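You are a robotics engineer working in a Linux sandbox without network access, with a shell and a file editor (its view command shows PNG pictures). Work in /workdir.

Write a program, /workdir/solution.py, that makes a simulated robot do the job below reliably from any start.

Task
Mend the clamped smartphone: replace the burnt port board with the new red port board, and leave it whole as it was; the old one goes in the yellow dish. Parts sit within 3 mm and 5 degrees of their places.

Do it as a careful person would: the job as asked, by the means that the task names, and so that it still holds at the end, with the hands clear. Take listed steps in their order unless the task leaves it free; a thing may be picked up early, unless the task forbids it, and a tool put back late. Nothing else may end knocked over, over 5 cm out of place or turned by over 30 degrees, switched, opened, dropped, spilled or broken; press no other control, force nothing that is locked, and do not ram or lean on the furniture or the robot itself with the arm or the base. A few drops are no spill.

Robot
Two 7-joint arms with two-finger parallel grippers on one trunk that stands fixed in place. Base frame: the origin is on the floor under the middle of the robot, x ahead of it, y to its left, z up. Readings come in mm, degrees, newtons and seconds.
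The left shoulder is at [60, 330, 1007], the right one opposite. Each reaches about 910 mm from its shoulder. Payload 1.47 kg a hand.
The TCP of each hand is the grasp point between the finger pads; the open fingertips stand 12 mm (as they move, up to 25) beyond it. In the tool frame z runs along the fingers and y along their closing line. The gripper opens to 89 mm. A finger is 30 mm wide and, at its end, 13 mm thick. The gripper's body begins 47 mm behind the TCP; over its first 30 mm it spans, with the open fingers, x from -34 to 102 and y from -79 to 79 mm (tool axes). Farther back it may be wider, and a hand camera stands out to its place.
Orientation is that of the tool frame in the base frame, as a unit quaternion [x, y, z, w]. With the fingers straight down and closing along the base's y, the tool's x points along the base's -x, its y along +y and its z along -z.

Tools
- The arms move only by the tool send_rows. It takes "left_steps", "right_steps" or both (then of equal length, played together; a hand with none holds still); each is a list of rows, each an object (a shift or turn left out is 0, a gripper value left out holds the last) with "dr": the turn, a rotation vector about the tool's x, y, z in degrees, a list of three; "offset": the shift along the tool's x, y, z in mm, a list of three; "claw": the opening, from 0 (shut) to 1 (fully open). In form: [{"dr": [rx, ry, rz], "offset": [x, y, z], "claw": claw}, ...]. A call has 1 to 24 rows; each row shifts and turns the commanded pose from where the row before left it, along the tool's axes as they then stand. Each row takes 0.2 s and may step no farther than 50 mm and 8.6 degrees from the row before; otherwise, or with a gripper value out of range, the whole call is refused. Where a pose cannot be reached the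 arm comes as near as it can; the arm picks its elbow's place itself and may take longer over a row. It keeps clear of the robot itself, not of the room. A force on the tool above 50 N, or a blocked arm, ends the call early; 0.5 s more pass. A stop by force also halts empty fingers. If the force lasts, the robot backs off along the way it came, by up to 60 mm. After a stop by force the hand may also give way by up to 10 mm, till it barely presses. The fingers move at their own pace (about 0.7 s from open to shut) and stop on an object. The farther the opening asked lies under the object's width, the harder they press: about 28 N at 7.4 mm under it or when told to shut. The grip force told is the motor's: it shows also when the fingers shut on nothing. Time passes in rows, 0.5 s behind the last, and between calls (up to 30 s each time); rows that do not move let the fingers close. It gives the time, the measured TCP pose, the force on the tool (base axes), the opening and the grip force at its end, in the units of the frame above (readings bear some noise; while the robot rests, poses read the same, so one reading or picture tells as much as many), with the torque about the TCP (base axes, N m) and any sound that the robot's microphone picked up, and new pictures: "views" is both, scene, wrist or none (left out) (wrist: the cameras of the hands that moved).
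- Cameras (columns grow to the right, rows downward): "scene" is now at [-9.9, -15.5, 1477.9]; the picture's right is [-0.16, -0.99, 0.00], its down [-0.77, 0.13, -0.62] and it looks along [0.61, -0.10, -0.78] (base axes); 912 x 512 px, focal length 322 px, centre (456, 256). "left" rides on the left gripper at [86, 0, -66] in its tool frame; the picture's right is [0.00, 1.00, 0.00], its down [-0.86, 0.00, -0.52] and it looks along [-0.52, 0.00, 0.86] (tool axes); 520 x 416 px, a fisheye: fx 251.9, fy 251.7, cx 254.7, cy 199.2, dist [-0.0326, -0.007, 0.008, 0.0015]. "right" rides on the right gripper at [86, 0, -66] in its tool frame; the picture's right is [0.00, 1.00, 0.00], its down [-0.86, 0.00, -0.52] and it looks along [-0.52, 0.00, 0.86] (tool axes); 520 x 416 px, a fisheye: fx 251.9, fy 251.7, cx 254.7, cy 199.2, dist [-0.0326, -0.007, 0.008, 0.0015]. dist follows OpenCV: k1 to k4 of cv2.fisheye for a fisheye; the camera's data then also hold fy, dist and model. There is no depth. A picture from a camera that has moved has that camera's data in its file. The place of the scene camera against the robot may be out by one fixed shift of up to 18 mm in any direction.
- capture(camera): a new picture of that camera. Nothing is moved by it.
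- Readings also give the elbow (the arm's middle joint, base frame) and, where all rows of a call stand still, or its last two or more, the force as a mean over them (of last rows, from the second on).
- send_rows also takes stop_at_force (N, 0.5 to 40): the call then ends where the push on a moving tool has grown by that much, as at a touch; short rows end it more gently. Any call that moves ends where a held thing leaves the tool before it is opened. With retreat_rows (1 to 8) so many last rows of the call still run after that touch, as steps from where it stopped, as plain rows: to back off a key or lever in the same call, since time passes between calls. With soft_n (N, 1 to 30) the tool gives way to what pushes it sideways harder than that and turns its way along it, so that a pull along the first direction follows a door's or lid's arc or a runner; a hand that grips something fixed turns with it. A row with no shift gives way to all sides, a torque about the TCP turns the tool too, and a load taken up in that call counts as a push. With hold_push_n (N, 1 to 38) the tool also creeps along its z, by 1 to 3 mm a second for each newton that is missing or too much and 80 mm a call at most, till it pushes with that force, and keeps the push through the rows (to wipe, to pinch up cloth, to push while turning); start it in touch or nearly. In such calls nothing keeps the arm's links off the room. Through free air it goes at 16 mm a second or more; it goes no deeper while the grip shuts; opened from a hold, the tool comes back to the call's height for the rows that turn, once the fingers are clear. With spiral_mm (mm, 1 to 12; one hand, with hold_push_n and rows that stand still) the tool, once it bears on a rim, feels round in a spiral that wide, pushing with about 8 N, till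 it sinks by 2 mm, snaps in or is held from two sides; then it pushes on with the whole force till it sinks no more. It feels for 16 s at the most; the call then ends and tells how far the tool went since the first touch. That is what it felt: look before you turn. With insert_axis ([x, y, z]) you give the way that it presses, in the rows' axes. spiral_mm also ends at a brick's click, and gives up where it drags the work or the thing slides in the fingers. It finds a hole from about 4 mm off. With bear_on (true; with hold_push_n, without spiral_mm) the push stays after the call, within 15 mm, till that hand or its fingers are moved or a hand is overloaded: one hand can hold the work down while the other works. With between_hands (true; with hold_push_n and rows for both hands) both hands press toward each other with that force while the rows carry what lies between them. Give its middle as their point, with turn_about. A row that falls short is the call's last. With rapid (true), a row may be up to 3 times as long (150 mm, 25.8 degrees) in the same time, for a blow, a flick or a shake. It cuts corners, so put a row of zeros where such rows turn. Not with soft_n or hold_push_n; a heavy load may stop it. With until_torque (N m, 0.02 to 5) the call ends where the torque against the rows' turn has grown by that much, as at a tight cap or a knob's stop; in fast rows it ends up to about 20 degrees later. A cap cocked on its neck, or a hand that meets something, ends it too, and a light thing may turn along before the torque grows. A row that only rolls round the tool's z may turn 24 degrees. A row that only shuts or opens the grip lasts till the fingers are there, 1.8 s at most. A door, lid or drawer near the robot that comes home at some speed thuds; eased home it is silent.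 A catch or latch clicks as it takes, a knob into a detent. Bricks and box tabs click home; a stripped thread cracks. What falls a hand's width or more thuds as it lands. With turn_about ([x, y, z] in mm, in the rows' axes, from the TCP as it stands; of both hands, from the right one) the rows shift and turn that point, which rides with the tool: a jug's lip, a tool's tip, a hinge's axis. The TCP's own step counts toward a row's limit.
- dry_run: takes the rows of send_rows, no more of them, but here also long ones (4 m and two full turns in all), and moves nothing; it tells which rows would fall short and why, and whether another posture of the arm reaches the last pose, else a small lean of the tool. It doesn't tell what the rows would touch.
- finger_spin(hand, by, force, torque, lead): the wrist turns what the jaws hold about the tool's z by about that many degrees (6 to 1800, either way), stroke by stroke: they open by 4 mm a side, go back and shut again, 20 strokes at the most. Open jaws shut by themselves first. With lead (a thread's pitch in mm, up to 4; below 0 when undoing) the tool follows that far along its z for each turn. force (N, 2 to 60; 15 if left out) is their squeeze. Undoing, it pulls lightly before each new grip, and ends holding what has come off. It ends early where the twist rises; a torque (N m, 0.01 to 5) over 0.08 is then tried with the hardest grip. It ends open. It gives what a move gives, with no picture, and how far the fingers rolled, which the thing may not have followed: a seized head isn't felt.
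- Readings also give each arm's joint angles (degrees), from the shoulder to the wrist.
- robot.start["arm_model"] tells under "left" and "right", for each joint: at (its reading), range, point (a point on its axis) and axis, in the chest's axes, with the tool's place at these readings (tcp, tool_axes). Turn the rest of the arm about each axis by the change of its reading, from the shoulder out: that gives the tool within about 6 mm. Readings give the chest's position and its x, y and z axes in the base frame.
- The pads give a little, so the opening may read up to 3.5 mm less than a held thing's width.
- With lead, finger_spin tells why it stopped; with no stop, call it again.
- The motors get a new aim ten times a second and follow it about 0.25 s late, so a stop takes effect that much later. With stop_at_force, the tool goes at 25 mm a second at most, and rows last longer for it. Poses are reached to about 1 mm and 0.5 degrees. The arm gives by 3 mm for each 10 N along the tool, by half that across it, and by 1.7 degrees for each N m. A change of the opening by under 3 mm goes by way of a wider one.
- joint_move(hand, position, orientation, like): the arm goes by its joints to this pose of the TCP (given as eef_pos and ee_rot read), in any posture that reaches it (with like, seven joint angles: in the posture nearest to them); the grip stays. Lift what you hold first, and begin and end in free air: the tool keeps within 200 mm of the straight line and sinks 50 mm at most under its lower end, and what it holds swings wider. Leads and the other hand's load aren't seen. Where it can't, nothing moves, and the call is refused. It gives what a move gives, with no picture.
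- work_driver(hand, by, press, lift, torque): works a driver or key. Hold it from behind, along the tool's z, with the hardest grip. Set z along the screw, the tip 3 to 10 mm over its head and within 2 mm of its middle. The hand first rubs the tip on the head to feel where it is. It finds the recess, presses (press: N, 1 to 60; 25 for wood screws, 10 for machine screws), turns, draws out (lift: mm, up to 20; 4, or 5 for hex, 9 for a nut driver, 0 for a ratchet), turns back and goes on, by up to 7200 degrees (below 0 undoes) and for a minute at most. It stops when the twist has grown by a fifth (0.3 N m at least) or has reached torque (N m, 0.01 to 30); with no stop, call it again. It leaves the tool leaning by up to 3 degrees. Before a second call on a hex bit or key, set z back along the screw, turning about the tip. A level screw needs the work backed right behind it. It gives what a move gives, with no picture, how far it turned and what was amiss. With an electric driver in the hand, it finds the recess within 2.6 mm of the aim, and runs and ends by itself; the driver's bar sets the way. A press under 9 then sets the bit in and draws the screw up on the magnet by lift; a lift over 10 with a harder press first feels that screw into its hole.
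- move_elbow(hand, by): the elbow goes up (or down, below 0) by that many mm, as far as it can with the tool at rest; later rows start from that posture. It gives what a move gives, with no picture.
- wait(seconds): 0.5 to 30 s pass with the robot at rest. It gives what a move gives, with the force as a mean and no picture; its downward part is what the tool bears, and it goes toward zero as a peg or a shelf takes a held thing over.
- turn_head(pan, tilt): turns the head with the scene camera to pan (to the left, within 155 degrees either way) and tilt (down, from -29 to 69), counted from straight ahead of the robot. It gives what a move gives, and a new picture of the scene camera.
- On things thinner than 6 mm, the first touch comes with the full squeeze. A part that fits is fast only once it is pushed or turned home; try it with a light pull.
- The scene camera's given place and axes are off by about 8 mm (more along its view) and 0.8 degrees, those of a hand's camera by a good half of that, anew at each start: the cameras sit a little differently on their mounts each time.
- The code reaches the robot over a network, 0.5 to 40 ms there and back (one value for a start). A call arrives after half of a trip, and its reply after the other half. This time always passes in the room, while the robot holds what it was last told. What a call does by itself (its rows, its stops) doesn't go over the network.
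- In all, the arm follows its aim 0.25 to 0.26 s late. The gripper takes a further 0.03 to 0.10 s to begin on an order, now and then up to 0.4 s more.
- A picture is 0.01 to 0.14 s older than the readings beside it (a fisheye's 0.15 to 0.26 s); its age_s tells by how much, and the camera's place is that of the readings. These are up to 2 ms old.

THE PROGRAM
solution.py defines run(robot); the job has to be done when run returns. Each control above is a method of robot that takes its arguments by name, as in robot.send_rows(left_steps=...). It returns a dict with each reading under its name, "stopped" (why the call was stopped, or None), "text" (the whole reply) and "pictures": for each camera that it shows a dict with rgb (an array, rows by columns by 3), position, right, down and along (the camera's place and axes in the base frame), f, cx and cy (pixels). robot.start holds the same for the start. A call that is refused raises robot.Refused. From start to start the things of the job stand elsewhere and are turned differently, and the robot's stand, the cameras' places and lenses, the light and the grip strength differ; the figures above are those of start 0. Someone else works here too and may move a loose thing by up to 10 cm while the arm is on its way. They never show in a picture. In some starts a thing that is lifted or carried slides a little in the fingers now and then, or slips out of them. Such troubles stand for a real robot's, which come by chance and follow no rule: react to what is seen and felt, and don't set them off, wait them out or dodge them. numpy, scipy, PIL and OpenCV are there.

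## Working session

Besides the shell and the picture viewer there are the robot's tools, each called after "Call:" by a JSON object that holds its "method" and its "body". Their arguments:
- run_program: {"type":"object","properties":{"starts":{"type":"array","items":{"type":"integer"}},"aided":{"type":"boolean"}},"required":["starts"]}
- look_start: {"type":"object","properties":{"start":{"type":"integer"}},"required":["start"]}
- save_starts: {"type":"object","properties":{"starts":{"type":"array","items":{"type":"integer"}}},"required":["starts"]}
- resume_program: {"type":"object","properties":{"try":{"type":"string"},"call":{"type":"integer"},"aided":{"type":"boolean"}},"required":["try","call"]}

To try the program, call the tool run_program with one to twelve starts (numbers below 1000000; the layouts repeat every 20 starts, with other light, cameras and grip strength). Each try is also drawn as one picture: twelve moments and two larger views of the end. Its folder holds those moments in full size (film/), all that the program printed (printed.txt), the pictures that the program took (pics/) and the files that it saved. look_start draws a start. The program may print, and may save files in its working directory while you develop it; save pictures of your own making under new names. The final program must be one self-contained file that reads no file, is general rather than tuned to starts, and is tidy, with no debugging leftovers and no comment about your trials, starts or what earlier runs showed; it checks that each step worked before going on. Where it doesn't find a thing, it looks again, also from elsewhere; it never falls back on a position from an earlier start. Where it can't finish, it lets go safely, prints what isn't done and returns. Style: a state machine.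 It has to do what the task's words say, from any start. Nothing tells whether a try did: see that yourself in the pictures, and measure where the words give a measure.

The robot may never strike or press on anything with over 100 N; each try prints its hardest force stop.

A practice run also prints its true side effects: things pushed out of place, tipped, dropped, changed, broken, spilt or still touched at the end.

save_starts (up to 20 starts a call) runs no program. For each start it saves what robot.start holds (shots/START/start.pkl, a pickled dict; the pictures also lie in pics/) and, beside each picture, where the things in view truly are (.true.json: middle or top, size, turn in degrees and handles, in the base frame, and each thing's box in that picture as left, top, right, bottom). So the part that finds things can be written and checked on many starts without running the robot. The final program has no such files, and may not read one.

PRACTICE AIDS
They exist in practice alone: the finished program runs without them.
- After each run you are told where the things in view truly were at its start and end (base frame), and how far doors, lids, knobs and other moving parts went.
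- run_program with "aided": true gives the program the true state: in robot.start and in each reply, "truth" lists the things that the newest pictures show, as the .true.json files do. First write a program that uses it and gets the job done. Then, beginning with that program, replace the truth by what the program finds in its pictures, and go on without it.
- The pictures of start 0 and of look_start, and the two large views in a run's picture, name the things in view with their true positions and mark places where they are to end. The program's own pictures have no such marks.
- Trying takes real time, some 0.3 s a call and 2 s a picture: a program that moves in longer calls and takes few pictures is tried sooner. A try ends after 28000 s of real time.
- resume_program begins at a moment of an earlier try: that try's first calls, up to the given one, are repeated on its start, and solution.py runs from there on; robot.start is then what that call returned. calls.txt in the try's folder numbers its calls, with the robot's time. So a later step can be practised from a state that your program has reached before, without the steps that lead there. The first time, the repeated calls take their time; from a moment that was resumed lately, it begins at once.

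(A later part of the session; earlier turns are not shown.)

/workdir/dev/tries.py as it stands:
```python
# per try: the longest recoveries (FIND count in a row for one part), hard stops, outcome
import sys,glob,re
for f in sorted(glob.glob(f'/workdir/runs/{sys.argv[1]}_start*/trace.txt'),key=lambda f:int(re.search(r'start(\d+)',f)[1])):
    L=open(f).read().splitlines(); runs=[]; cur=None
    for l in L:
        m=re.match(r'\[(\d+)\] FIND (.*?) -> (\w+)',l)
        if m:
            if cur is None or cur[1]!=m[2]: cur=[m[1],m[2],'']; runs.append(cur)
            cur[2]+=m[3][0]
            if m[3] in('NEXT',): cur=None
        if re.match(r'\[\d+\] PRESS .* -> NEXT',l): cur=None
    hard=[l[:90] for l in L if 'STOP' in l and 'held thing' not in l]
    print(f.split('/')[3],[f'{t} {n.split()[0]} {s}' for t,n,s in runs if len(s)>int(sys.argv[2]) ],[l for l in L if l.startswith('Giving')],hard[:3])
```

```bash
cd /workdir; ls; wc -l src/*.py; python3 dev/tries.py 050 4 | head -80
```

```text
__pycache__
dev
final_v1.py
pics
runs
shots
solution.py
src
src_ctx3
src_ctx4
src_ctx5
src_ctx6
src_ctx7
start0
   89 src/10_head.py
  150 src/20_shapes.py
  167 src/30_vision.py
  109 src/35_spot.py
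  181 src/50_hand.py
  248 src/52_bench.py
  201 src/55_scout.py
  430 src/60_job.py
 1575 total
050_start100 ['658 red GRRGP', '926 aerial GGRGP'] [] []
050_start101 ['473 speaker GGGRGP'] [] []
050_start102 ['371 red GRGRGP', '522 speaker GRRGGP'] [] []
050_start104 ['580 battery GGRGP'] [] []
050_start105 [] [] []
050_start109 [] [] []
050_start111 ['604 battery GGRGP', '798 back GGGGP'] [] []
050_start112 [] [] []
050_start114 ['496 speaker GRRRRRRRRRRRRRRRRRRRRRRRRRR'] ['Giving up: too many tries with the speaker'] []
050_start115 ['265 speaker GRRRRRRRRRRRRRRRRRRRRRRRRRRRRN', '1250 red GRRGP'] ['Giving up: too many tries with the speaker'] []
050_start118 ['552 battery GGRGP'] [] []
050_start119 [] ['Giving up: the red port board was not found'] []
```

```bash
cd /workdir; cat src/60_job.py
```

```text
# ---------------------------------------------------------------- the job

RIGHT_HAND_ASIDE = np.array([300.0, -380.0, 1100.0])
PINCH_AXES, PINCH_POSTURE = [[0, 0, 1], [-1, 0, 0], [0, -1, 0]], [20, 25, 10, 130, -50, -45, -75]
LEAST_OVERHANG = 10.5
MOST_TRIES = 30


class State(Enum):
    SURVEY = auto()
    FIND = auto()
    DRAG = auto()
    GRIP = auto()
    RESCUE = auto()
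    TURN_OVER = auto()
    PARK = auto()
    DISCARD = auto()
    INSERT = auto()
    PRESS = auto()
    NEXT = auto()
    RETIRE = auto()
    END = auto()


class Lost(Exception):
    """The held part has left the fingers."""


class Mender:
    """The state machine.  Each step brings one part to one goal: FIND sees where the part is, GRIP
    takes it, PARK, DISCARD or INSERT puts it down, and FIND checks the outcome.  PRESS makes an
    inserted part fast.  RESCUE takes a part that lies askew, DRAG frees one that is hemmed in,
    and TURN_OVER rights one that has fallen on its face."""

    def __init__(self, robot):
        self.covers = [
            Part("back shell", SHELL, (0.0, SHELL_HEIGHT), (60, 126, 8.1), 60.0, 1.6, leeway=1.5, entry=10.0),
            Part("aerial frame", AERIAL, (41.1, DECK_HEIGHT), (53, 35, 6.1), 53.0, 1.4, has_legs=True),
            Part("battery", BATTERY, (-7.0, DECK_HEIGHT), (46, 72, 5.0), 46.0, 1.3),
            Part("speaker", SPEAKER, (-48.3, DECK_HEIGHT), (53, 21, 4.8), 53.0, 1.2, has_legs=True)]
        self.old, self.new = (
            Part(name, face, (-49.0, DECK_HEIGHT), (46, 17, 3.2), 16.5, -1.5, heading=0.0, hold_x=-5.0, is_board=True)
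            for name, face in (("burnt port board", OLD_BOARD), ("red port board", NEW_BOARD)))
        self.build_order = [self.new, *self.covers[::-1]]
        self.steps = [*((part, State.PARK) for part in self.covers), (self.old, State.DISCARD),
                      *((part, State.INSERT) for part in self.build_order)]
        self.robot, self.hand, self.helper = robot, Hand(robot, "left"), Hand(robot, "right")
        self.bench = Bench([*self.covers, self.old, self.new])
        self.scout = Scout(self.hand, self.bench)
        self.hold = self.widths = None
        self.tried = []

    def run(self):
        handlers = {State.SURVEY: self.survey, State.FIND: self.find, State.DRAG: self.drag,
                    State.GRIP: self.grip, State.RESCUE: self.rescue, State.TURN_OVER: self.turn_over,
                    State.PARK: self.park, State.DISCARD: self.discard, State.INSERT: self.insert,
                    State.PRESS: self.press, State.NEXT: self.next_step, State.RETIRE: self.retire}
        state = State.SURVEY
        while state is not State.END:
            try:
                state = handlers[state]()
            except Lost:
                state = self.recover()
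            except (Stuck, self.robot.Refused) as trouble:
                print(f"Giving up: {trouble}")
                state = State.END if state is State.RETIRE else State.RETIRE
        for part, goal in self.steps:
            print(f"Not done: {goal.name.lower()} the {part.name}.")
        if not self.steps:
            print("The phone is mended and the burnt board lies in the dish.")

    @property
    def part(self):
        return self.steps[0][0]

    @property
    def goal(self):
        return self.steps[0][1]

    @property
    def empty_seats(self):
        return sum(goal is State.INSERT for _, goal in self.steps)

    def plan_check(self):
        """Before the part goes in, put it aside and make sure of the parts that were fitted before it."""
        fitted = self.build_order[:self.build_order.index(self.part)]
        self.steps[:0] = [(self.part, State.PARK), *((part, State.PRESS) for part in fitted[1:] or fitted)]

    # ------------------------------------------------------------ states

    def survey(self):
        """Find and measure the phone, the free bench beside it and the spare board."""
        self.helper.move(Pose(RIGHT_HAND_ASIDE, self.helper.aim.R))
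        self.scout.search_phone()
        self.scout.measure_phone()
        self.scout.map_bench()
        for part in (*self.covers, self.old):
            part.pose = part.seat = self.bench.phone @ Pose([0, *part.home])
        self.new.seat = self.old.seat
        self.scout.locate(self.new)
        self.bench.note_rest(self.new.pose)
        return State.FIND

    def find(self):
        """See where the part is, and choose what is left to do with it."""
        part, bench = self.part, self.bench
        part.tries += 1
        if part.tries > MOST_TRIES:
            raise Stuck(f"too many tries with the {part.name}")
        if self.goal is State.INSERT and self.hand.open_catches > self.empty_seats:
            self.plan_check()
        if self.goal is State.DISCARD:
            bench.dish = self.scout.search_dish()
        if len(self.tried) == 2:
            for other in self.covers:
                if other is not part and not bench.is_on_phone(other.pose):
                    self.scout.locate(other)
        self.scout.locate(part)
        if part is self.new and part.is_untouched:
            bench.note_rest(part.pose)
        can_grip, is_seated = bench.can_grip(part), part.is_face_up and part.pose.is_near(part.seat, 5.0, 8.0)
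        if self.goal is State.PARK and can_grip and part.spot is not None and part.pose.is_near(part.spot, 8.0, 6.0):
            return State.NEXT
        if self.goal is State.DISCARD and bench.is_in_dish(part.pose):
            return State.NEXT
        if self.goal in (State.INSERT, State.PRESS) and is_seated and part.pose.is_near(part.seat, 1.5, 2.5):
            return State.PRESS
        if is_seated or (can_grip and len(self.tried) < 2):
            return State.GRIP
        return State.RESCUE if len(self.tried) < 5 else State.DRAG

    def drag(self):
        """Slide the part under the shut fingertips to where it lies flat and free."""
        part, hand, bench = self.part, self.hand, self.bench
        way, (touch, heading) = bench.way_out(part), bench.touch_point(part)
        highest = part.corners(part.pose)[:, 2].max() + part.size[2]
        above = pointing_down([*touch[:2], highest + 5.0 + tip_reach(0)], heading)
        if self.scout.travel(within_reach(above), opening=0.0) and hand.feel(-50 * UP, pace=1.5):
            hand.drag(way)
            hand.shift(12 * UP, pace=6.0)
            part.pose = part.pose.levelled().shifted(way).at_height(bench.height)
        if bench.rest is not None and outside(bench.rest, PLATE_SIZE, touch) < 40.0:
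            self.scout.check_rest(way)
        self.tried, part.is_untouched = [], False
        return State.FIND

    def grip(self):
        """Take the part and lift it."""
        part, hand = self.part, self.hand
        self.tried.append(part.grip(Pose([0, 0, 0])))
        on_ribs = part.is_board and self.bench.is_on_phone(part.pose)
        above = within_reach(part.grip(part.pose)).shifted((part.size[2] + 6.0 - part.tip_height) * UP)
        if not self.scout.travel(above, opening=part.width + (3.5 if on_ribs else 7.0)):
            return State.FIND

        seen = fit([hand.look()], part.shape, part.pose)
        if seen.support < 0.6:
            return State.FIND
        part.pose = seen.pose
        if part.is_untouched and seen.pose.is_near(self.bench.phone @ Pose([0, *part.home]), 1.5, 2.0):
            part.seat = seen.pose
        part.is_untouched, self.new.seat = False, self.old.seat
        target = within_reach(part.grip(part.pose))
        if not (self.lower_to_board(target) if part.is_board else self.lower_beside(target)):
            return State.FIND

        height = part.pose.inverse().apply(hand.tips)[2]
        hand.set_opening(part.width - (np.interp(height, [-1.0, 0.3], [4.0, 1.5]) if part.is_board else 10.0))
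        self.hold = hand.pose.inverse() @ part.pose
        self.widths = part.width + np.array([-1, 1]) * (1.2 + 0.05 * part.width)
        self.carry(hand.aim.shifted((part.entry + 1.0) * UP), pace=2.0)
        self.tried = []
        if self.goal in (State.INSERT, State.PRESS):
            return State.INSERT if self.is_held_well() else State.PARK
        return self.goal

    def rescue(self):
        """Take the part the way that the things round it allow, and lift it out from among them."""
        part, hand, bench = self.part, self.hand, self.bench

        def suits_turning(tool):
            must_turn = not part.is_face_up and self.goal is not State.DISCARD
            return must_turn and part.overhang(tool.inverse() @ part.pose) > LEAST_OVERHANG

        def promise(grip):
            """A grip counts for less if it is like one that has just failed."""
            unlike = np.array([np.linalg.norm((part.pose @ failed).change_to(grip.tool)) for failed in self.tried])
            novelty = np.prod(1 - 0.3 * np.exp(-(unlike / 9.0) ** 2))
            return grip.merit * novelty * (1.5 if suits_turning(grip.tool) else 1.0)

        grip = max(bench.grips(part), key=promise)
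        self.tried.append(part.pose.inverse() @ grip.tool)
        if grip.merit < 0.25 + 0.05 * len(self.tried):
            return State.DRAG
        inward = grip.tool.R[:, 2]
        if not self.scout.travel(grip.tool.shifted(-18.0 * inward), opening=grip.width + 6.0):
            return State.FIND
        if hand.feel(grip.tool.p + 2.5 * inward - hand.aim.p, force=1.5, pace=1.5):
            hand.shift(0.7 * inward)
        if (grip.tool.p - hand.pose.p) @ inward > 3.0:
            return State.FIND

        least = 0.7 * grip.width - 2.0
        for opening in np.arange(grip.width - 3.0, least, -4.0) if part.is_board else [least]:
            hand.set_opening(opening)
            if hand.opening > opening + 2.0 and hand.squeeze > 6.0:
                break
        part.is_untouched, self.hold = False, hand.pose.inverse() @ part.pose
        self.widths = opening + 1.0, 1.05 * grip.width + 1.5
        self.check_hold()
        lowest = self.lowest_point(hand.pose)
        if hand.feel((max(bench.height + CARRY_HEIGHT - lowest, 2.0)) * UP, force=20.0, pace=3.0):
            raise Lost
        self.check_hold()
        if suits_turning(grip.tool):
            return State.TURN_OVER
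        upright = pointing_down(hand.aim.p, hand.aim.yaw)
        self.hold = upright.inverse() @ (upright @ self.hold).levelled().at_height(self.lowest_point(upright))
        return State.DISCARD if self.goal is State.DISCARD else State.PARK

    def turn_over(self):
        """The right hand pinches the free end of the part and rolls it face up; the left takes it back."""
        part, hand, helper = self.part, self.hand, self.helper
        place = Pose.flat(*self.bench.phone.apply([-125.0, 30.0, 90.0]), 70.0).nudged([0, 0, 0, 0, 25.0, 0])
        tool, width = place @ pointing_down([0, 0, tip_reach(0)], 0.0), hand.opening
        gap = FINGER_HALF_WIDTH + max(part.overhang(self.hold) - 12.0, 2.0)
        pinch = tool @ Pose([-gap - tip_reach(0), 0, self.hold.apply([0, 0, part.size[2] / 2])[2]], PINCH_AXES)
        self.carry_over((tool @ self.hold).levelled())
        self.carry(tool)
        aside, posture, back = helper.aim, helper.joints, -pinch.R[:, 2]
        helper.swing(pinch.shifted(120.0 * back + 60.0 * UP), PINCH_POSTURE)
        try:
            helper.move(pinch.shifted(60.0 * back), pinch.shifted(20.0 * back), opening=part.size[2] + 16.0, pace=20.0)
            if helper.feel(pinch.p - helper.aim.p, pace=2.0):
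                return State.PARK
            helper.set_opening(part.size[2] - 2.5)
            hand.read(helper.reply)
            self.check_hold()
            hand.set_opening(width + 10.0)
            hand.move(tool.nudged([0, 0, -45.0, 0, 0, 0]), pace=10.0)
            helper.move(*(pinch.nudged([0, 0, 0, 0, 0, roll]) for roll in (90.0, 180.0)))
            hand.move(tool.nudged([0, 0, 3.0, 0, 0, 0]), pace=5.0, stop_at_force=2.5)
            hand.set_opening(width - 3.0)
            self.check_hold()
            helper.set_opening(part.size[2] + 16.0)
            part.shape = part.face
            return State.PARK
        finally:
            helper.shift(120.0 * back, opening=part.size[2] + 16.0, pace=15.0)
            helper.shift(60.0 * UP)
            helper.swing(aside, posture)

    def park(self):
        """Lay the part on a free spot of the bench."""
        part, blocked = self.part, []
        while len(blocked) < 3:
            part.spot = self.bench.free_spot(part, self.hold.inverse().yaw, blocked)
            self.carry_over(part.spot.shifted(16 * UP))
            self.hand.feel(-22 * UP, pace=2.0)
            self.check_hold()
            if (self.hand.pose @ self.hold).p[2] < self.bench.height + 4.0:
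                break
            blocked.append(part.spot)
        self.let_go()
        self.tried = []
        return State.FIND

    def discard(self):
        """Lay the burnt board on the floor of the dish."""
        part, hand, bench = self.part, self.hand, self.bench
        for _ in range(3):
            outward = np.degrees(np.arctan2(*(bench.dish.p - SHOULDER)[1::-1])) - self.hold.inverse().yaw
            if not self.carry_over(Pose.flat(*bench.dish.p, outward).shifted(CARRY_HEIGHT * UP), CARRY_HEIGHT):
                break
            view = hand.look()
            dish = self.scout.sight_dish(view, bench.dish.p, 130.0)
            if dish is not None and not dish.is_near(bench.dish, 6.0):
                bench.dish = dish
            elif colour_miss(view, DISH, bench.dish) < COLOUR_TOLERANCE:
                self.check_hold()
                hand.feel(-(CARRY_HEIGHT + 5) * UP, force=1.5, pace=2.0)
                self.let_go()
                part.pose = part.pose.levelled().at_height(bench.height + DISH_FLOOR)
                return State.FIND
        return State.PARK

    def insert(self):
        """Touch the part down on its seat, again and again round the measured place, until it goes in."""
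        part, hand = self.part, self.hand
        self.carry_over(part.seat.shifted((part.entry + 7.0) * UP))
        for radius in (0.0, 0.0, 0.5, 0.5, 1.0):
            if not (self.measure_hold() and self.is_held_well()):
                return State.PARK
            for turn in range(0, 360, 90):
                target = part.seat.shifted(radius * turned(turn * UP)[:, 0]) @ self.hold.inverse()
                self.carry(target.shifted((part.entry + 1.0) * UP), pace=3.0)
                hand.last_sound = None
                hand.feel(-(part.entry + 5.0) * UP)
                self.check_hold()
                miss = part.seat.change_to(hand.pose @ self.hold)
                if part.is_board:
                    arrived = np.abs(miss[:2]).max() < 0.4 and miss[2] < 4.0
                else:
                    arrived = radius > 0 and miss[2] < 0.7
                if arrived or (hand.last_sound == "snap" and miss[2] < 2.5):
                    self.let_go()
                    return State.FIND
            self.carry(target.shifted((part.entry + 7.0) * UP), pace=3.0)
        self.plan_check()
        return State.PARK

    def press(self):
        """Push the part home with the shut fingertips; it has to snap and to lie as deep as it should."""
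        part, hand = self.part, self.hand
        for force, along in ((3.0, 0.0), (7.0, 0.0), (7.0, 0.2), (7.0, -0.2), (12.0, 0.0)):
            place = np.multiply(part.size[:2], np.argmax(part.size[:2]) == np.arange(2)) * along
            above = part.seat @ pointing_down([*place, part.size[2] + 5.0 + tip_reach(0)], part.heading)
            self.scout.travel(above, opening=0.0)
            hand.feel(-12 * UP, force=force)
            proud = hand.tips[2] - part.seat.p[2] - part.size[2]
            hand.shift(6 * UP, pace=3.0)
            if proud < 0.8 and (hand.last_sound == "snap" or (self.goal is State.PRESS and force > 3.0)):
                return State.NEXT
        return State.GRIP

    def next_step(self):
        """Go on, unless the catches that were heard tell that another part has come loose."""
        if self.goal is State.INSERT and self.hand.open_catches >= self.empty_seats:
            self.plan_check()
        elif self.steps.pop(0)[1] is not State.INSERT and self.goal is State.INSERT:
            self.hand.open_catches = self.empty_seats
        self.tried, self.hand.last_sound = [], None
        return State.FIND if self.steps else State.RETIRE

    def retire(self):
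        """Put down whatever is still held, and take the hand clear."""
        if self.hold is not None:
            self.hand.feel(-80 * UP, pace=3.0)
            self.let_go()
        if self.bench.phone is not None:
            self.hand.move(self.hand.aim.at_height(self.scout.station.p[2]))
            self.scout.travel(self.scout.station, opening=FULL_OPENING)
        return State.END

    def recover(self):
        """Set down whatever may still hang in the fingers, and look for the part below the hand."""
        part, bench = self.part, self.bench
        print(f"The {part.name} left the fingers.")
        if self.hand.squeeze > 1.2:
            self.hand.feel(-60 * UP, pace=3.0)
        self.let_go()
        part.pose = part.pose.at_height(bench.height + part.home[1] * bench.is_on_phone(part.pose))
        return State.FIND

    # ------------------------------------------------------------ taking, holding and letting go

    def lower_beside(self, target):
        """Bring the open fingers down on both sides of the part.  False if they landed on something."""
        hand = self.hand
        hand.move(target.shifted(3.0 * UP), pace=1.5, stop_at_force=2.5)
        if not hand.reply["stopped"] and not hand.feel(target.p - hand.aim.p, force=2.5):
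            hand.settle(target, 1.0, 0.25)
        return (hand.pose.p - target.p)[2] < 1.0

    def lower_to_board(self, target):
        """A board is thin: take the fingertips past its edges, or else rest them on what it lies in."""
        hand, part = self.hand, self.part
        for _ in range(5):
            hand.move(target.shifted(7.0 * UP - 0.3 * part.pose.R[:, 1]), pace=3.0, stop_at_force=2.5)
            if not hand.feel(-7.5 * UP, force=1.5):
                hand.settle(target, 0.7, 0.5)
                return True
            if part.pose.inverse().apply(hand.tips)[2] < 1.8:
                hand.shift(-1.0 * UP)
                return True
        return False

    def check_hold(self):
        if self.hand.squeeze < 1.2 or not self.widths[0] < self.hand.opening < self.widths[1]:
            raise Lost

    def lowest_point(self, tool):
        """The height of the lowest point of the fingers and the held part, with the tool at this pose."""
        fingers = tool.apply(fingertips(self.hand.opening) + tip_reach(self.hand.opening) * UP)
        return np.r_[fingers, self.part.corners(tool @ self.hold)][:, 2].min()

    def carry(self, *poses, pace=20.0):
        self.hand.move(*poses, pace=pace)
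        self.check_hold()

    def carry_over(self, pose, depth=0.0):
        """Bring the held part to the pose, just over everything on the bench, with the reach to go
        that much deeper.  False if the hand did not get there."""
        hand, height = self.hand, self.bench.height + CARRY_HEIGHT
        route = self.bench.route(self.part, hand.aim @ self.hold, pose, self.new.pose)
        for stage in [*(stage.at_height(height) for stage in route), pose]:
            tool = within_reach(stage.shifted(-depth * UP) @ self.hold.inverse()).shifted(depth * UP)
            hand.tuck_elbow(tool)
            self.carry(*hand.way_to(tool, tool.p[2] + height - stage.p[2]))
        if hand.is_twisted and not hand.is_at(tool):
            hand.unfold(self.scout.station)
            self.carry(*hand.way_to(tool, tool.p[2] + height - pose.p[2]))
        return hand.is_at(tool)

    def let_go(self):
        """Open the fingers a little, note where the part should be, and draw back."""
        hand, part = self.hand, self.part
        part.pose, self.hold = hand.pose @ self.hold, None
        hand.set_opening(max(self.widths[1], hand.opening + 2.0) + 2.0)
        hand.shift(12 * UP, pace=6.0)

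    def measure_hold(self):
        """See how the part sits in the fingers now.  False if it has sunk or tipped in them."""
        view, shape = self.hand.look(), self.part.shape
        self.check_hold()
        expected = self.hand.pose @ self.hold
        seen = fit([view], shape, expected)
        self.hold = self.hand.pose.inverse() @ seen.pose
        sunk = seen.pose.p[2] - fit([view], shape, seen.pose, LIFTED).pose.p[2]
        return seen.support > 0.6 and (self.part.is_board or sunk < 1.6)

    def is_held_well(self):
        """Whether the hand can take the part into its seat the way it holds it."""
        part = self.part
        miss = part.grip(self.hold).change_to(Pose([0, 0, 0]))
        return (part.is_board or -0.7 < miss[2] < part.leeway) and np.linalg.norm(miss[3:5]) < 4.0


def run(robot):
    Mender(robot).run()
```

```bash
cd /workdir; cat src/10_head.py src/20_shapes.py src/52_bench.py
```

```text
"""Replace the burnt port board of the clamped smartphone with the red one.

The left hand takes off the back shell, the aerial frame, the battery and the
speaker, parks them beside the clamp, swaps the boards and builds the phone up
again.  Every part is measured in its seat before it is taken out, and is
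brought back to that measure.  Lengths are in mm, angles in degrees, forces in N.
"""
import re
from dataclasses import dataclass, replace
from enum import Enum, auto
from itertools import product

import cv2
import numpy as np
from scipy.ndimage import gaussian_filter1d
from scipy.optimize import least_squares
from scipy.spatial.transform import Rotation

UP = np.array([0.0, 0.0, 1.0])


# ---------------------------------------------------------------- geometry

def turned(degrees):
    """Rotation matrix of a rotation vector in degrees."""
    return Rotation.from_rotvec(np.radians(degrees)).as_matrix()


def wrap(degrees):
    return (degrees + 180.0) % 360.0 - 180.0


def grid(width, length):
    """Points that cover a level rectangle round the origin."""
    x, y = np.meshgrid(*(np.linspace(-side / 2, side / 2, int(side / 6) + 2) for side in (width, length)))
    return np.stack([x.ravel(), y.ravel(), np.zeros(x.size)], axis=-1)


class Pose:
    """A rigid placement: position p and axes R."""

    def __init__(self, p, R=None):
        self.p = np.array(p, float)
        self.R = np.eye(3) if R is None else np.array(R, float)

    @staticmethod
    def flat(x, y, z, yaw=0.0):
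        return Pose([x, y, z], turned(yaw * UP))

    def __matmul__(self, other):
        return Pose(self.p + self.R @ other.p, self.R @ other.R)

    def inverse(self):
        return Pose(-self.R.T @ self.p, self.R.T)

    def apply(self, points):
        return np.asarray(points) @ self.R.T + self.p

    def shifted(self, by):
        return Pose(self.p + by, self.R)

    def at_height(self, z):
        return Pose([self.p[0], self.p[1], z], self.R)

    def nudged(self, change):
        """Shifted and turned by six numbers along its own axes."""
        return self @ Pose(change[:3], turned(change[3:6]))

    def change_to(self, other):
        """The six numbers that nudge this pose onto the other."""
        step = self.inverse() @ other
        return np.r_[step.p, np.degrees(Rotation.from_matrix(step.R).as_rotvec())]

    def is_near(self, other, distance, angle=360.0):
        """Whether the two poses agree as seen from above."""
        return np.hypot(*(self.p - other.p)[:2]) < distance and abs(wrap(self.yaw - other.yaw)) < angle

    def levelled(self):
        return Pose.flat(*self.p, self.yaw)

    @property
    def yaw(self):
        return float(np.degrees(np.arctan2(self.R[1, 0], self.R[0, 0])))

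    @property
    def tilt(self):
        return float(np.degrees(np.arccos(np.clip(abs(self.R[2, 2]), 0.0, 1.0))))


# ---------------------------------------------------------------- how the things look

@dataclass
class Patch:
    """A rounded rectangle of one colour, z above the foot of its thing.

    `beside` is the colour round it (None: whatever lies behind).  A patch with
    a `foot` has a wall down to that height.  A `line` is drawn as an outline.
    A `hole` may show any colour.  `trust` weighs its edges in a fit; with 0 it
    only serves to spot the thing.
    """
    x: float
    y: float
    z: float
    width: float
    length: float
    radius: float
    colour: tuple
    beside: tuple = None
    foot: float = None
    line: bool = False
    hole: bool = False
    trust: float = 1.0

    def distance(self, x, y):
        """Signed distance from the border, negative inside."""
        dx = np.abs(x - self.x) - self.width / 2 + self.radius
        dy = np.abs(y - self.y) - self.length / 2 + self.radius
        return (np.hypot(np.maximum(dx, 0), np.maximum(dy, 0))
                + np.minimum(np.maximum(dx, dy), 0) - self.radius)

    def border(self):
        """Points along the border and their outward normals."""
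        spacing = np.clip((self.width + self.length) / 24, 1.0, 4.0)
        half = np.array([self.width, self.length]) / 2
        points, normals = [], []
        for side in range(4):
            normal = np.round(turned(90 * side * UP)[:2, 0])
            along = np.array([-normal[1], normal[0]])
            run = np.abs(along) @ half - max(self.radius, 1.0)
            count = int(2 * run / spacing + 0.5)
            for s in (np.arange(count) + 0.5) / max(count, 1) * 2 - 1:
                points.append(normal * half + along * run * s)
                normals.append(normal)
            count = int(self.radius * np.pi / 2 / spacing + 0.5) if self.radius > 1.5 else 0
            for a in (np.arange(count) + 0.5) / max(count, 1) * np.pi / 2:
                radial = normal * np.cos(a) + along * np.sin(a)
                points.append((normal + along) * (half - self.radius) + radial * self.radius)
                normals.append(radial)
        return np.array(points) + [self.x, self.y], np.array(normals)


class Shape:
    """A thing seen from above: patches, the later ones lying over the earlier."""

    def __init__(self, *patches):
        self.patches = patches
        rows = []
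        for index, patch in enumerate(patches):
            if not patch.trust:
                continue
            step = np.zeros(3)
            if patch.beside is not None:
                step = np.subtract(patch.beside, patch.colour).astype(float)
                step /= np.linalg.norm(step)
            foot = patch.z if patch.foot is None else patch.foot
            covers = [other for other in patches[index + 1:] if other.z > patch.z and not other.line]
            for point, normal in zip(*patch.border()):
                if all(cover.distance(*point) > 1.0 for cover in covers):
                    rows.append([*point, patch.z, *normal, 0, *step, foot, patch.line, patch.trust, index])
        rows = np.array(rows)
        self.points, self.normals, self.steps = rows[:, 0:3], rows[:, 3:6], rows[:, 6:9]
        self.feet, self.lines, self.trust, self.owner = rows[:, 9], rows[:, 10] > 0, rows[:, 11], rows[:, 12]
        self.top = float(np.average(self.points[:, 2], weights=self.trust))
        self.radius = max(np.hypot(abs(p.x) + p.width / 2, abs(p.y) + p.length / 2) for p in patches)

    def paint(self, yaw, grain, margin):
        """A top view on the bench, turned by yaw, and the mask of the thing with a margin."""
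        ticks = np.arange(-int((self.radius + margin) / grain) - 1, int((self.radius + margin) / grain) + 2) * grain
        grid = np.stack([*np.meshgrid(ticks, ticks), np.zeros((len(ticks),) * 2)], -1) @ turned(yaw * UP)
        picture = np.full(grid.shape, BENCH, np.float32)
        mask = np.zeros(grid.shape[:2], bool)
        for patch in self.patches:
            distance = patch.distance(grid[..., 0], grid[..., 1])
            mask |= distance < margin
            share = np.clip(0.5 - (np.abs(distance) - 0.5 if patch.line else distance) / grain, 0, 1)[..., None]
            picture += (share * (np.array(patch.colour) - picture)).astype(np.float32)
        return picture, mask


BENCH = (120, 120, 120)
GREEN, TEAL, RED, OLIVE = (45, 140, 70), (52, 130, 135), (150, 52, 44), (70, 77, 54)
BLACK, CHARCOAL, SLATE, STEEL = (40, 40, 42), (62, 64, 66), (82, 88, 96), (185, 190, 192)
GOLD, FOIL, MINT, YELLOW = (200, 165, 90), (190, 195, 195), (55, 160, 92), (200, 175, 65)

CLAMP = Shape(
    Patch(0, 0, 8.5, 96.0, 172.0, 6.0, GREEN, (140, 110, 125), foot=0.0, trust=0.5),
    *(Patch(x, y, 10.85, 6.8, 6.8, 3.4, STEEL, GREEN) for x in (-39.1, 39.1) for y in (-77.1, 77.1)))
SHELL = Shape(
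    Patch(0, 0, 8.1, 59.6, 125.2, 8.0, TEAL, foot=0.0, trust=0.7),
    Patch(-15.1, 45.0, 8.5, 15.1, 24.5, 7.0, BLACK, TEAL),
    Patch(-15.1, 38.5, 9.0, 3.6, 3.6, 1.8, (215, 210, 170), BLACK))
AERIAL = Shape(
    Patch(0, 0, 5.7, 53.2, 34.5, 3.0, SLATE, foot=0.0, trust=0.2),
    Patch(-15.1, 8.0, 5.7, 10.8, 11.0, 0.0, BLACK, hole=True, trust=0.0),
    Patch(8.95, 0, 6.15, 26.3, 21.9, 3.0, GOLD, SLATE, line=True),
    Patch(8.95, 0, 6.15, 18.5, 13.9, 3.0, GOLD, SLATE, line=True))
BATTERY = Shape(
    Patch(0, 0, 4.9, 45.6, 57.8, 1.6, FOIL, BLACK),
    Patch(-11.0, 17.5, 4.9, 15.0, 4.5, 0.0, BENCH, trust=0.0),
    Patch(10.5, -22.0, 4.9, 14.0, 4.5, 0.0, BENCH, trust=0.0),
    Patch(0, -30.7, 5.4, 16.0, 9.6, 0.0, MINT))
SPEAKER = Shape(
    Patch(0, 0, 4.5, 53.0, 21.3, 3.0, CHARCOAL, foot=0.0, trust=0.2),
    Patch(-13.4, -0.1, 4.95, 18.8, 12.0, 2.0, (150, 152, 152), CHARCOAL),
    Patch(12.9, -4.65, 5.05, 20.4, 4.75, 0.0, GOLD, CHARCOAL))
DISH = Shape(
    Patch(0, 0, 22.0, 100.0, 85.0, 8.0, YELLOW, (150, 150, 170), foot=0.0),
    Patch(0, 0, 4.0, 90.0, 74.0, 6.0, YELLOW, trust=0.0))
REST = Shape(Patch(0, 0, 4.5, 69.4, 49.4, 6.0, FOIL, BENCH, foot=1.0))


def port_board(colour, socket):
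    return Shape(
        Patch(0, 0, 1.0, 46.0, 17.0, 1.0, colour, trust=0.0),
        Patch(0, -5.0, 3.2, 8.0, 6.5, 0.0, socket, trust=0.0),
        Patch(0.3, 5.3, 2.0, 9.0, 3.0, 0.0, BLACK, trust=0.0),
        Patch(-14.55, 0, 3.25, 8.15, 13.1, 0.0, STEEL, colour),
        Patch(15.05, -2.0, 3.15, 9.0, 9.0, 4.5, STEEL, colour))


def bridge(width, length, height, colour):
    """A plate with a leg at each end, lying on its face."""
    return Shape(Patch(0, 0, 1.5, width, length, 1.5, colour, foot=0.5),
                 *(Patch(x, 0, height, 1.0, length - 3.0, 0.0, colour, foot=0.5, trust=0.2)
                   for x in (0.5 - width / 2, width / 2 - 0.5)))


NEW_BOARD, OLD_BOARD = port_board(RED, STEEL), port_board(OLIVE, BLACK)
UNDERSIDES = {SHELL: Shape(Patch(0, 0, 8.5, 57.6, 123.0, 7.0, TEAL, foot=7.0)),
              AERIAL: bridge(53.0, 34.4, 5.6, SLATE), SPEAKER: bridge(52.8, 20.5, 4.5, CHARCOAL),
              BATTERY: Shape(Patch(0, 0, 5.4, 45.6, 57.8, 1.6, FOIL, foot=0.5)),
              NEW_BOARD: Shape(Patch(0, 0, 3.2, 46.0, 17.0, 1.0, RED, foot=2.2)),
              OLD_BOARD: Shape(Patch(0, 0, 3.2, 46.0, 17.0, 1.0, OLIVE, foot=2.2))}
SHELL_HEIGHT, DECK_HEIGHT = 22.6, 23.4
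CLOSED_PHONE = Shape(*CLAMP.patches, *(
    replace(patch, z=patch.z + SHELL_HEIGHT, foot=None if patch.foot is None else SHELL_HEIGHT - 1.0)
    for patch in SHELL.patches))


# ---------------------------------------------------------------- what stands where

PHONE_TOP = SHELL_HEIGHT + 8.1
PHONE_SIZE, CLAMP_SIZE = (61, 127, DECK_HEIGHT), (96, 172, 8.5)
JAWS_SIZE, BOLT_SIZE = (44, 152, DECK_HEIGHT), (7, 7, 11.5)
PLATE_SIZE, POST_SIZE = (70, 50, 5.0), (38, 10, 12.0)
DISH_SIZE, DISH_FLOOR = (100, 85, 22), 4.0
GRIPPER_BODY = np.array(list(product((-34.0, 102.0), (-79.0, 79.0), (-70.0,))))


class Stuck(Exception):
    """The job cannot go on."""


@dataclass(eq=False)
class Part:
    """A part of the phone and the way to hold it.

    `face` is how it looks from above, `shape` the side that it showed last.  `home` is its
    place along and over the clamp.  The hand holds it `width` wide at `hold_x`, with the tool's x
    turned by `heading` and the fingertips `tip_height` over its foot, or up to `leeway` lower.
    It is free of its seat once it is `entry` above it.
    """
    name: str
    face: Shape
    home: tuple
    size: tuple
    width: float
    tip_height: float
    leeway: float = 0.5
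    heading: float = -90.0
    hold_x: float = 0.0
    entry: float = 5.0
    is_board: bool = False
    has_legs: bool = False
    is_untouched: bool = True
    tries: int = 0
    shape: Shape = None
    pose: Pose = None
    seat: Pose = None
    spot: Pose = None

    def __post_init__(self):
        self.shape = self.face

    @property
    def is_face_up(self):
        return self.shape is self.face

    @property
    def is_long(self):
        return self.size[1] > FULL_OPENING

    @property
    def grip_axes(self):
        """The axes across which it has sides that the pads can hold."""
        return (0,) if self.is_long or (self.has_legs and not self.is_face_up) else (0, 1)

    @property
    def wall(self):
        """How high its sides reach, or on a board the sides of what is soldered to it."""
        return self.size[2] - 0.5

    def corners(self, pose):
        return pose.apply(np.array(list(product((-0.5, 0.5), (-0.5, 0.5), (0, 1)))) * [*self.size[:2], self.wall])

    def grip(self, pose):
        """The tool's pose that holds the part lying at this pose."""
        return pose @ pointing_down([self.hold_x, 0, self.tip_height + tip_reach(self.width)], self.heading)

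    def overhang(self, hold):
        """How far the part, held level at this pose in the tool, sticks out of the fingers for the other hand."""
        return -self.corners(hold)[:, 0].min() - FINGER_HALF_WIDTH if hold.tilt < 6.0 else 0.0

    def finger_prints(self):
        """Points under the open fingers as they come down beside the part, in its own frame."""
        return Pose.flat(self.hold_x, 0, 1.5, self.heading).apply(fingertips(self.width))


@dataclass
class Grip:
    """A way to take a part: the tool's pose, the width between the pads and how well they cover it."""
    tool: Pose
    width: float
    merit: float


def fingertips(width):
    """Points on the ends of the fingers, opened round that width, along the tool's axes."""
    finger = grid(2 * FINGER_HALF_WIDTH, FINGER_THICKNESS + 3.0)
    aside = np.array([0, (width + FINGER_THICKNESS + 4.0) / 2, 0])
    return np.r_[finger - aside, finger + aside]


def outside(pose, size, points):
    """How far the points lie outside a level rectangle of that size, negative inside."""
    excess = np.abs(pose.levelled().inverse().apply(points)[..., :2]) - np.divide(size[:2], 2)
    return np.linalg.norm(np.maximum(excess, 0), axis=-1) + np.minimum(excess.max(axis=-1), 0)


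class Bench:
    """The things on the bench, as far as they have been seen."""

    def __init__(self, parts):
        self.parts = parts
        self.phone = self.dish = self.rest = None
        self.points = self.bare = None

    @property
    def height(self):
        return self.phone.p[2]

    def is_on_phone(self, pose):
        return pose.p[2] > self.height + DECK_HEIGHT - 3.0 and outside(self.phone, PHONE_SIZE, pose.p) < 0

    def is_in_dish(self, pose):
        return pose.p[2] < self.height + 16.0 and outside(self.dish, DISH_SIZE, pose.p) < -6.0

    def is_in_range(self, pose):
        """Whether a part can have got there, by a fall or by another's hand."""
        return -20.0 < pose.p[2] - self.height < 45.0 and outside(self.phone, (480.0, 100.0), pose.p) < 115.0

    def others(self, part):
        """The (pose, size) of everything on the bench but this part."""
        things = [(self.phone, CLAMP_SIZE), (self.phone, PHONE_SIZE), (self.phone, JAWS_SIZE),
                  (self.dish, DISH_SIZE), (self.rest, PLATE_SIZE), (self.rest, POST_SIZE),
                  *((self.phone @ Pose([bolt.x, bolt.y, 0]), BOLT_SIZE) for bolt in CLAMP.patches[1:]),
                  *((other.pose, other.size) for other in self.parts if other is not part)]
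        return [(pose, size) for pose, size in things if pose is not None]

    def clearance(self, part, points):
        """How far each point is from the nearest other thing that stands higher than it."""
        return np.min([np.where(points[..., 2] < pose.p[2] + size[2], outside(pose, size, points), np.inf)
                       for pose, size in self.others(part)], axis=0)

    def can_grip(self, part):
        """Whether the part lies face up and level enough for its usual grip, with room for the fingers."""
        if not part.is_face_up or abs(wrap(part.pose.yaw + part.heading - self.phone.yaw - 30.0)) > 165.0:
            return False
        if self.is_on_phone(part.pose):
            return part.pose.tilt < 12.0
        return part.pose.tilt < 6.0 and self.clearance(part, part.pose.apply(part.finger_prints())).min() > 0.5

    def grips(self, part):
        """The ways in which the pads can get at two opposite sides of the part, however it leans."""
        middle, top = part.pose.apply([[0, 0, part.wall / 2], [0, 0, part.wall]])
        for axis in part.grip_axes:
            across, along = part.pose.R[:, axis], part.pose.R[:, 1 - axis]
            if across @ self.phone.R @ [1, 1, 0] > 0:
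                across = -across
            runs = np.arange(-part.size[1 - axis] / 2 + 2.0, part.size[1 - axis] / 2 - 1.0, 2.0)
            sides = top + runs[:, None] * along + np.multiply.outer([[-0.5], [0.5]], part.size[axis] * across)
            level = across - across[2] * part.pose.R[:, 2] / part.pose.R[2, 2]
            for rolled, pitched in ((0.0, 0.0), (0.5, 0.0), (1.0, 0.0), (1.0, 0.5), (1.0, 1.0)):
                y = level + rolled * (across - level)
                x = np.cross(UP + pitched * (part.pose.R[:, 2] - UP), y)
                axes = np.stack([x, y, np.cross(x, y)], axis=1)
                axes /= np.linalg.norm(axes, axis=0)
                for run, hinge in product(np.arange(runs[0] - 8.0, runs[-1] + 9.0, 2.0), (None, axes[:, 1])):
                    tips = Pose(middle + run * along, axes)
                    tips.R = within_reach(tips @ Pose([0, 0, -tip_reach(0)]), hinge=hinge).R
                    grip = self.sink(part, tips, sides)
                    roll, lean = np.arccos(min(grip.tool.R[:, 1] @ across, 1.0)), np.radians(grip.tool.tilt)
                    yield replace(grip, merit=grip.merit * np.cos(2 * roll) * np.cos(lean) * (1 - abs(run) / 150))

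    def sink(self, part, tips, sides):
        """The grip that results if the fingertips go down from this pose, as far as they can and need to."""
        sides = tips.inverse().apply(sides)
        width = float(np.ptp(part.corners(part.pose) @ tips.R[:, 1]))
        depths = np.arange(-8.0, 12.0, 0.5)
        fingers = tips.apply(fingertips(width) + np.multiply.outer(depths, UP)[:, None]) + 0.3 * UP
        free = np.all((self.clearance(part, fingers) > 0.5) & (fingers[..., 2] > self.height), axis=1)
        free &= tips.apply(GRIPPER_BODY)[:, 2].min() + depths * tips.R[2, 2] > self.height + PHONE_TOP - 4.0
        cover = np.clip(depths[:, None, None] - sides[..., 2] - 0.5, 0, 2.5)
        cover *= np.abs(sides[..., 0]) < FINGER_HALF_WIDTH
        merits = cover.sum(axis=2).min(axis=1) / 37.5 * np.minimum.accumulate(free)
        best = np.argmax(merits >= 0.9 * merits.max())
        return Grip(tips @ Pose([0, 0, depths[best] - tip_reach(width)]), width, np.tanh(3 * merits[best]))

    def way_out(self, part):
        """The short, straight way along which the part best slides to where it can be gripped."""
        lying = part.pose.levelled().at_height(self.height)
        body, fingers = lying.apply(grid(*part.size[:2])), lying.apply(part.finger_prints())
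        best, best_cost = None, np.inf
        for angle in range(0, 360, 15):
            ways = np.arange(0.0, 140.0, 4.0)[:, None, None] * turned((self.phone.yaw + angle) * UP)[:, 0]
            depth = np.maximum(-self.clearance(part, body + ways), 0).mean(axis=1)
            free = self.clearance(part, np.r_[body, fingers] + ways).min(axis=1) > 6.0
            along = (lying.p + ways[:, 0] - self.phone.p) @ self.phone.R[:, 1]
            free &= np.abs(along) <= max(abs(along[0]), CLAMP_SIZE[1] / 2) + 1.0
            free[:4] = False
            count = free.argmax()
            cost = count + depth[:count].sum() + 50 * np.maximum(np.diff(depth[:count + 1]), 0).sum()
            cost += max(from_shoulder(lying.p + ways[count, 0]) - UPRIGHT_REACH, 0)
            if free.any() and cost < best_cost:
                best, best_cost = ways[count, 0], cost
        if best is None:
            raise Stuck(f"there is no room to take hold of the {part.name}")
        return best

    def touch_point(self, part):
        """The place nearest to the middle of the part's top where the shut fingertips have room, and their heading."""
        top = part.pose.apply([0, 0, part.wall])
        places = top + grid(90.0, 90.0) / 3 @ self.phone.R.T
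        headings = self.phone.yaw - 90 + np.array(sorted(range(-45, 45, 9), key=abs))
        tips = np.array([grid(2 * FINGER_HALF_WIDTH, 2 * FINGER_THICKNESS) @ turned(-yaw * UP) for yaw in headings])
        cramp = np.maximum(1.5 - self.clearance(part, places[:, None] + tips[:, None]).min(axis=2), 0)
        turn, place = np.unravel_index((np.linalg.norm(places - top, axis=1) + 10 * cramp).argmin(), cramp.shape)
        return places[place], headings[turn]

    def free_spot(self, part, heading, blocked):
        """The nearest place beside the clamp with room for the part and the fingers, now and later."""
        free = self.bare & (self.clearance(part, self.points) > 3.0)
        for spot in blocked:
            free &= outside(spot, (50, 50), self.points) > 0
        now, later = (np.abs(turned(angle * UP)[:2, 1]) for angle in (heading, part.heading))
        if not part.is_face_up:
            later = np.ones(2)
        grain = np.linalg.norm(self.points[0, 1] - self.points[0, 0])
        wish = self.phone.apply([-212.0, 85.0, 0] if part.is_long else [-110.0, part.home[0] * 1.5, 0])
        for margin in (16.0, 8.0, 0.0):
            room = np.add(part.size[:2], margin) + np.maximum(24.0 * now, (36.0 + margin / 2) * later)
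            kernel = np.ones(tuple((room[::-1] / grain).astype(int) | 1), np.uint8)
            places = self.points[cv2.erode(free.astype(np.uint8), kernel, borderValue=0) > 0]
            if len(places):
                cramp = np.maximum(CRAMPED_REACH - from_shoulder(places), 0)
                return Pose(places[(np.linalg.norm(places - wish, axis=1) + 3 * cramp).argmin()], self.phone.R)
        raise Stuck(f"there is no room to lay down the {part.name}")

    def route(self, part, start, end, spare):
        """Poses on the bench's level by which a part is carried so that it can be taken up again if it
        falls: end first and squarely over the edge of the phone, and not over the spare board."""
        (x0, y0, _), (x1, y1, _), (spare_x, spare_y, _) = self.phone.inverse().apply([start.p, end.p, spare.p])
        reach, span = (CLAMP_SIZE[0] + max(part.size[:2])) / 2 + 10.0, 55.0 - min(part.size[:2]) / 2
        ends, lanes = np.clip([x0, x1], -reach, reach), np.linspace(-span, span, 91)
        detour = np.abs(lanes - (y0 if abs(x0) < abs(x1) else y1))
        if max(x0, CLAMP_SIZE[0] / 2) < spare_x < x1:
            ends, detour = [x0, spare_x + 30.0], detour + 10 * np.maximum(50.0 - np.abs(lanes - spare_y), 0)
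        if np.ptp(ends) < 25.0:
            return []
        return [self.phone @ Pose.flat(x, lanes[detour.argmin()], 0, 90 * part.is_long) for x in ends]

    def note_rest(self, spare):
        """The spare board's rest stands under it, if it lies at the rest's height."""
        if abs(spare.p[2] - self.height - POST_SIZE[2]) < 2.0 and spare.tilt < 6.0:
            self.rest = spare.levelled().at_height(self.height)
```

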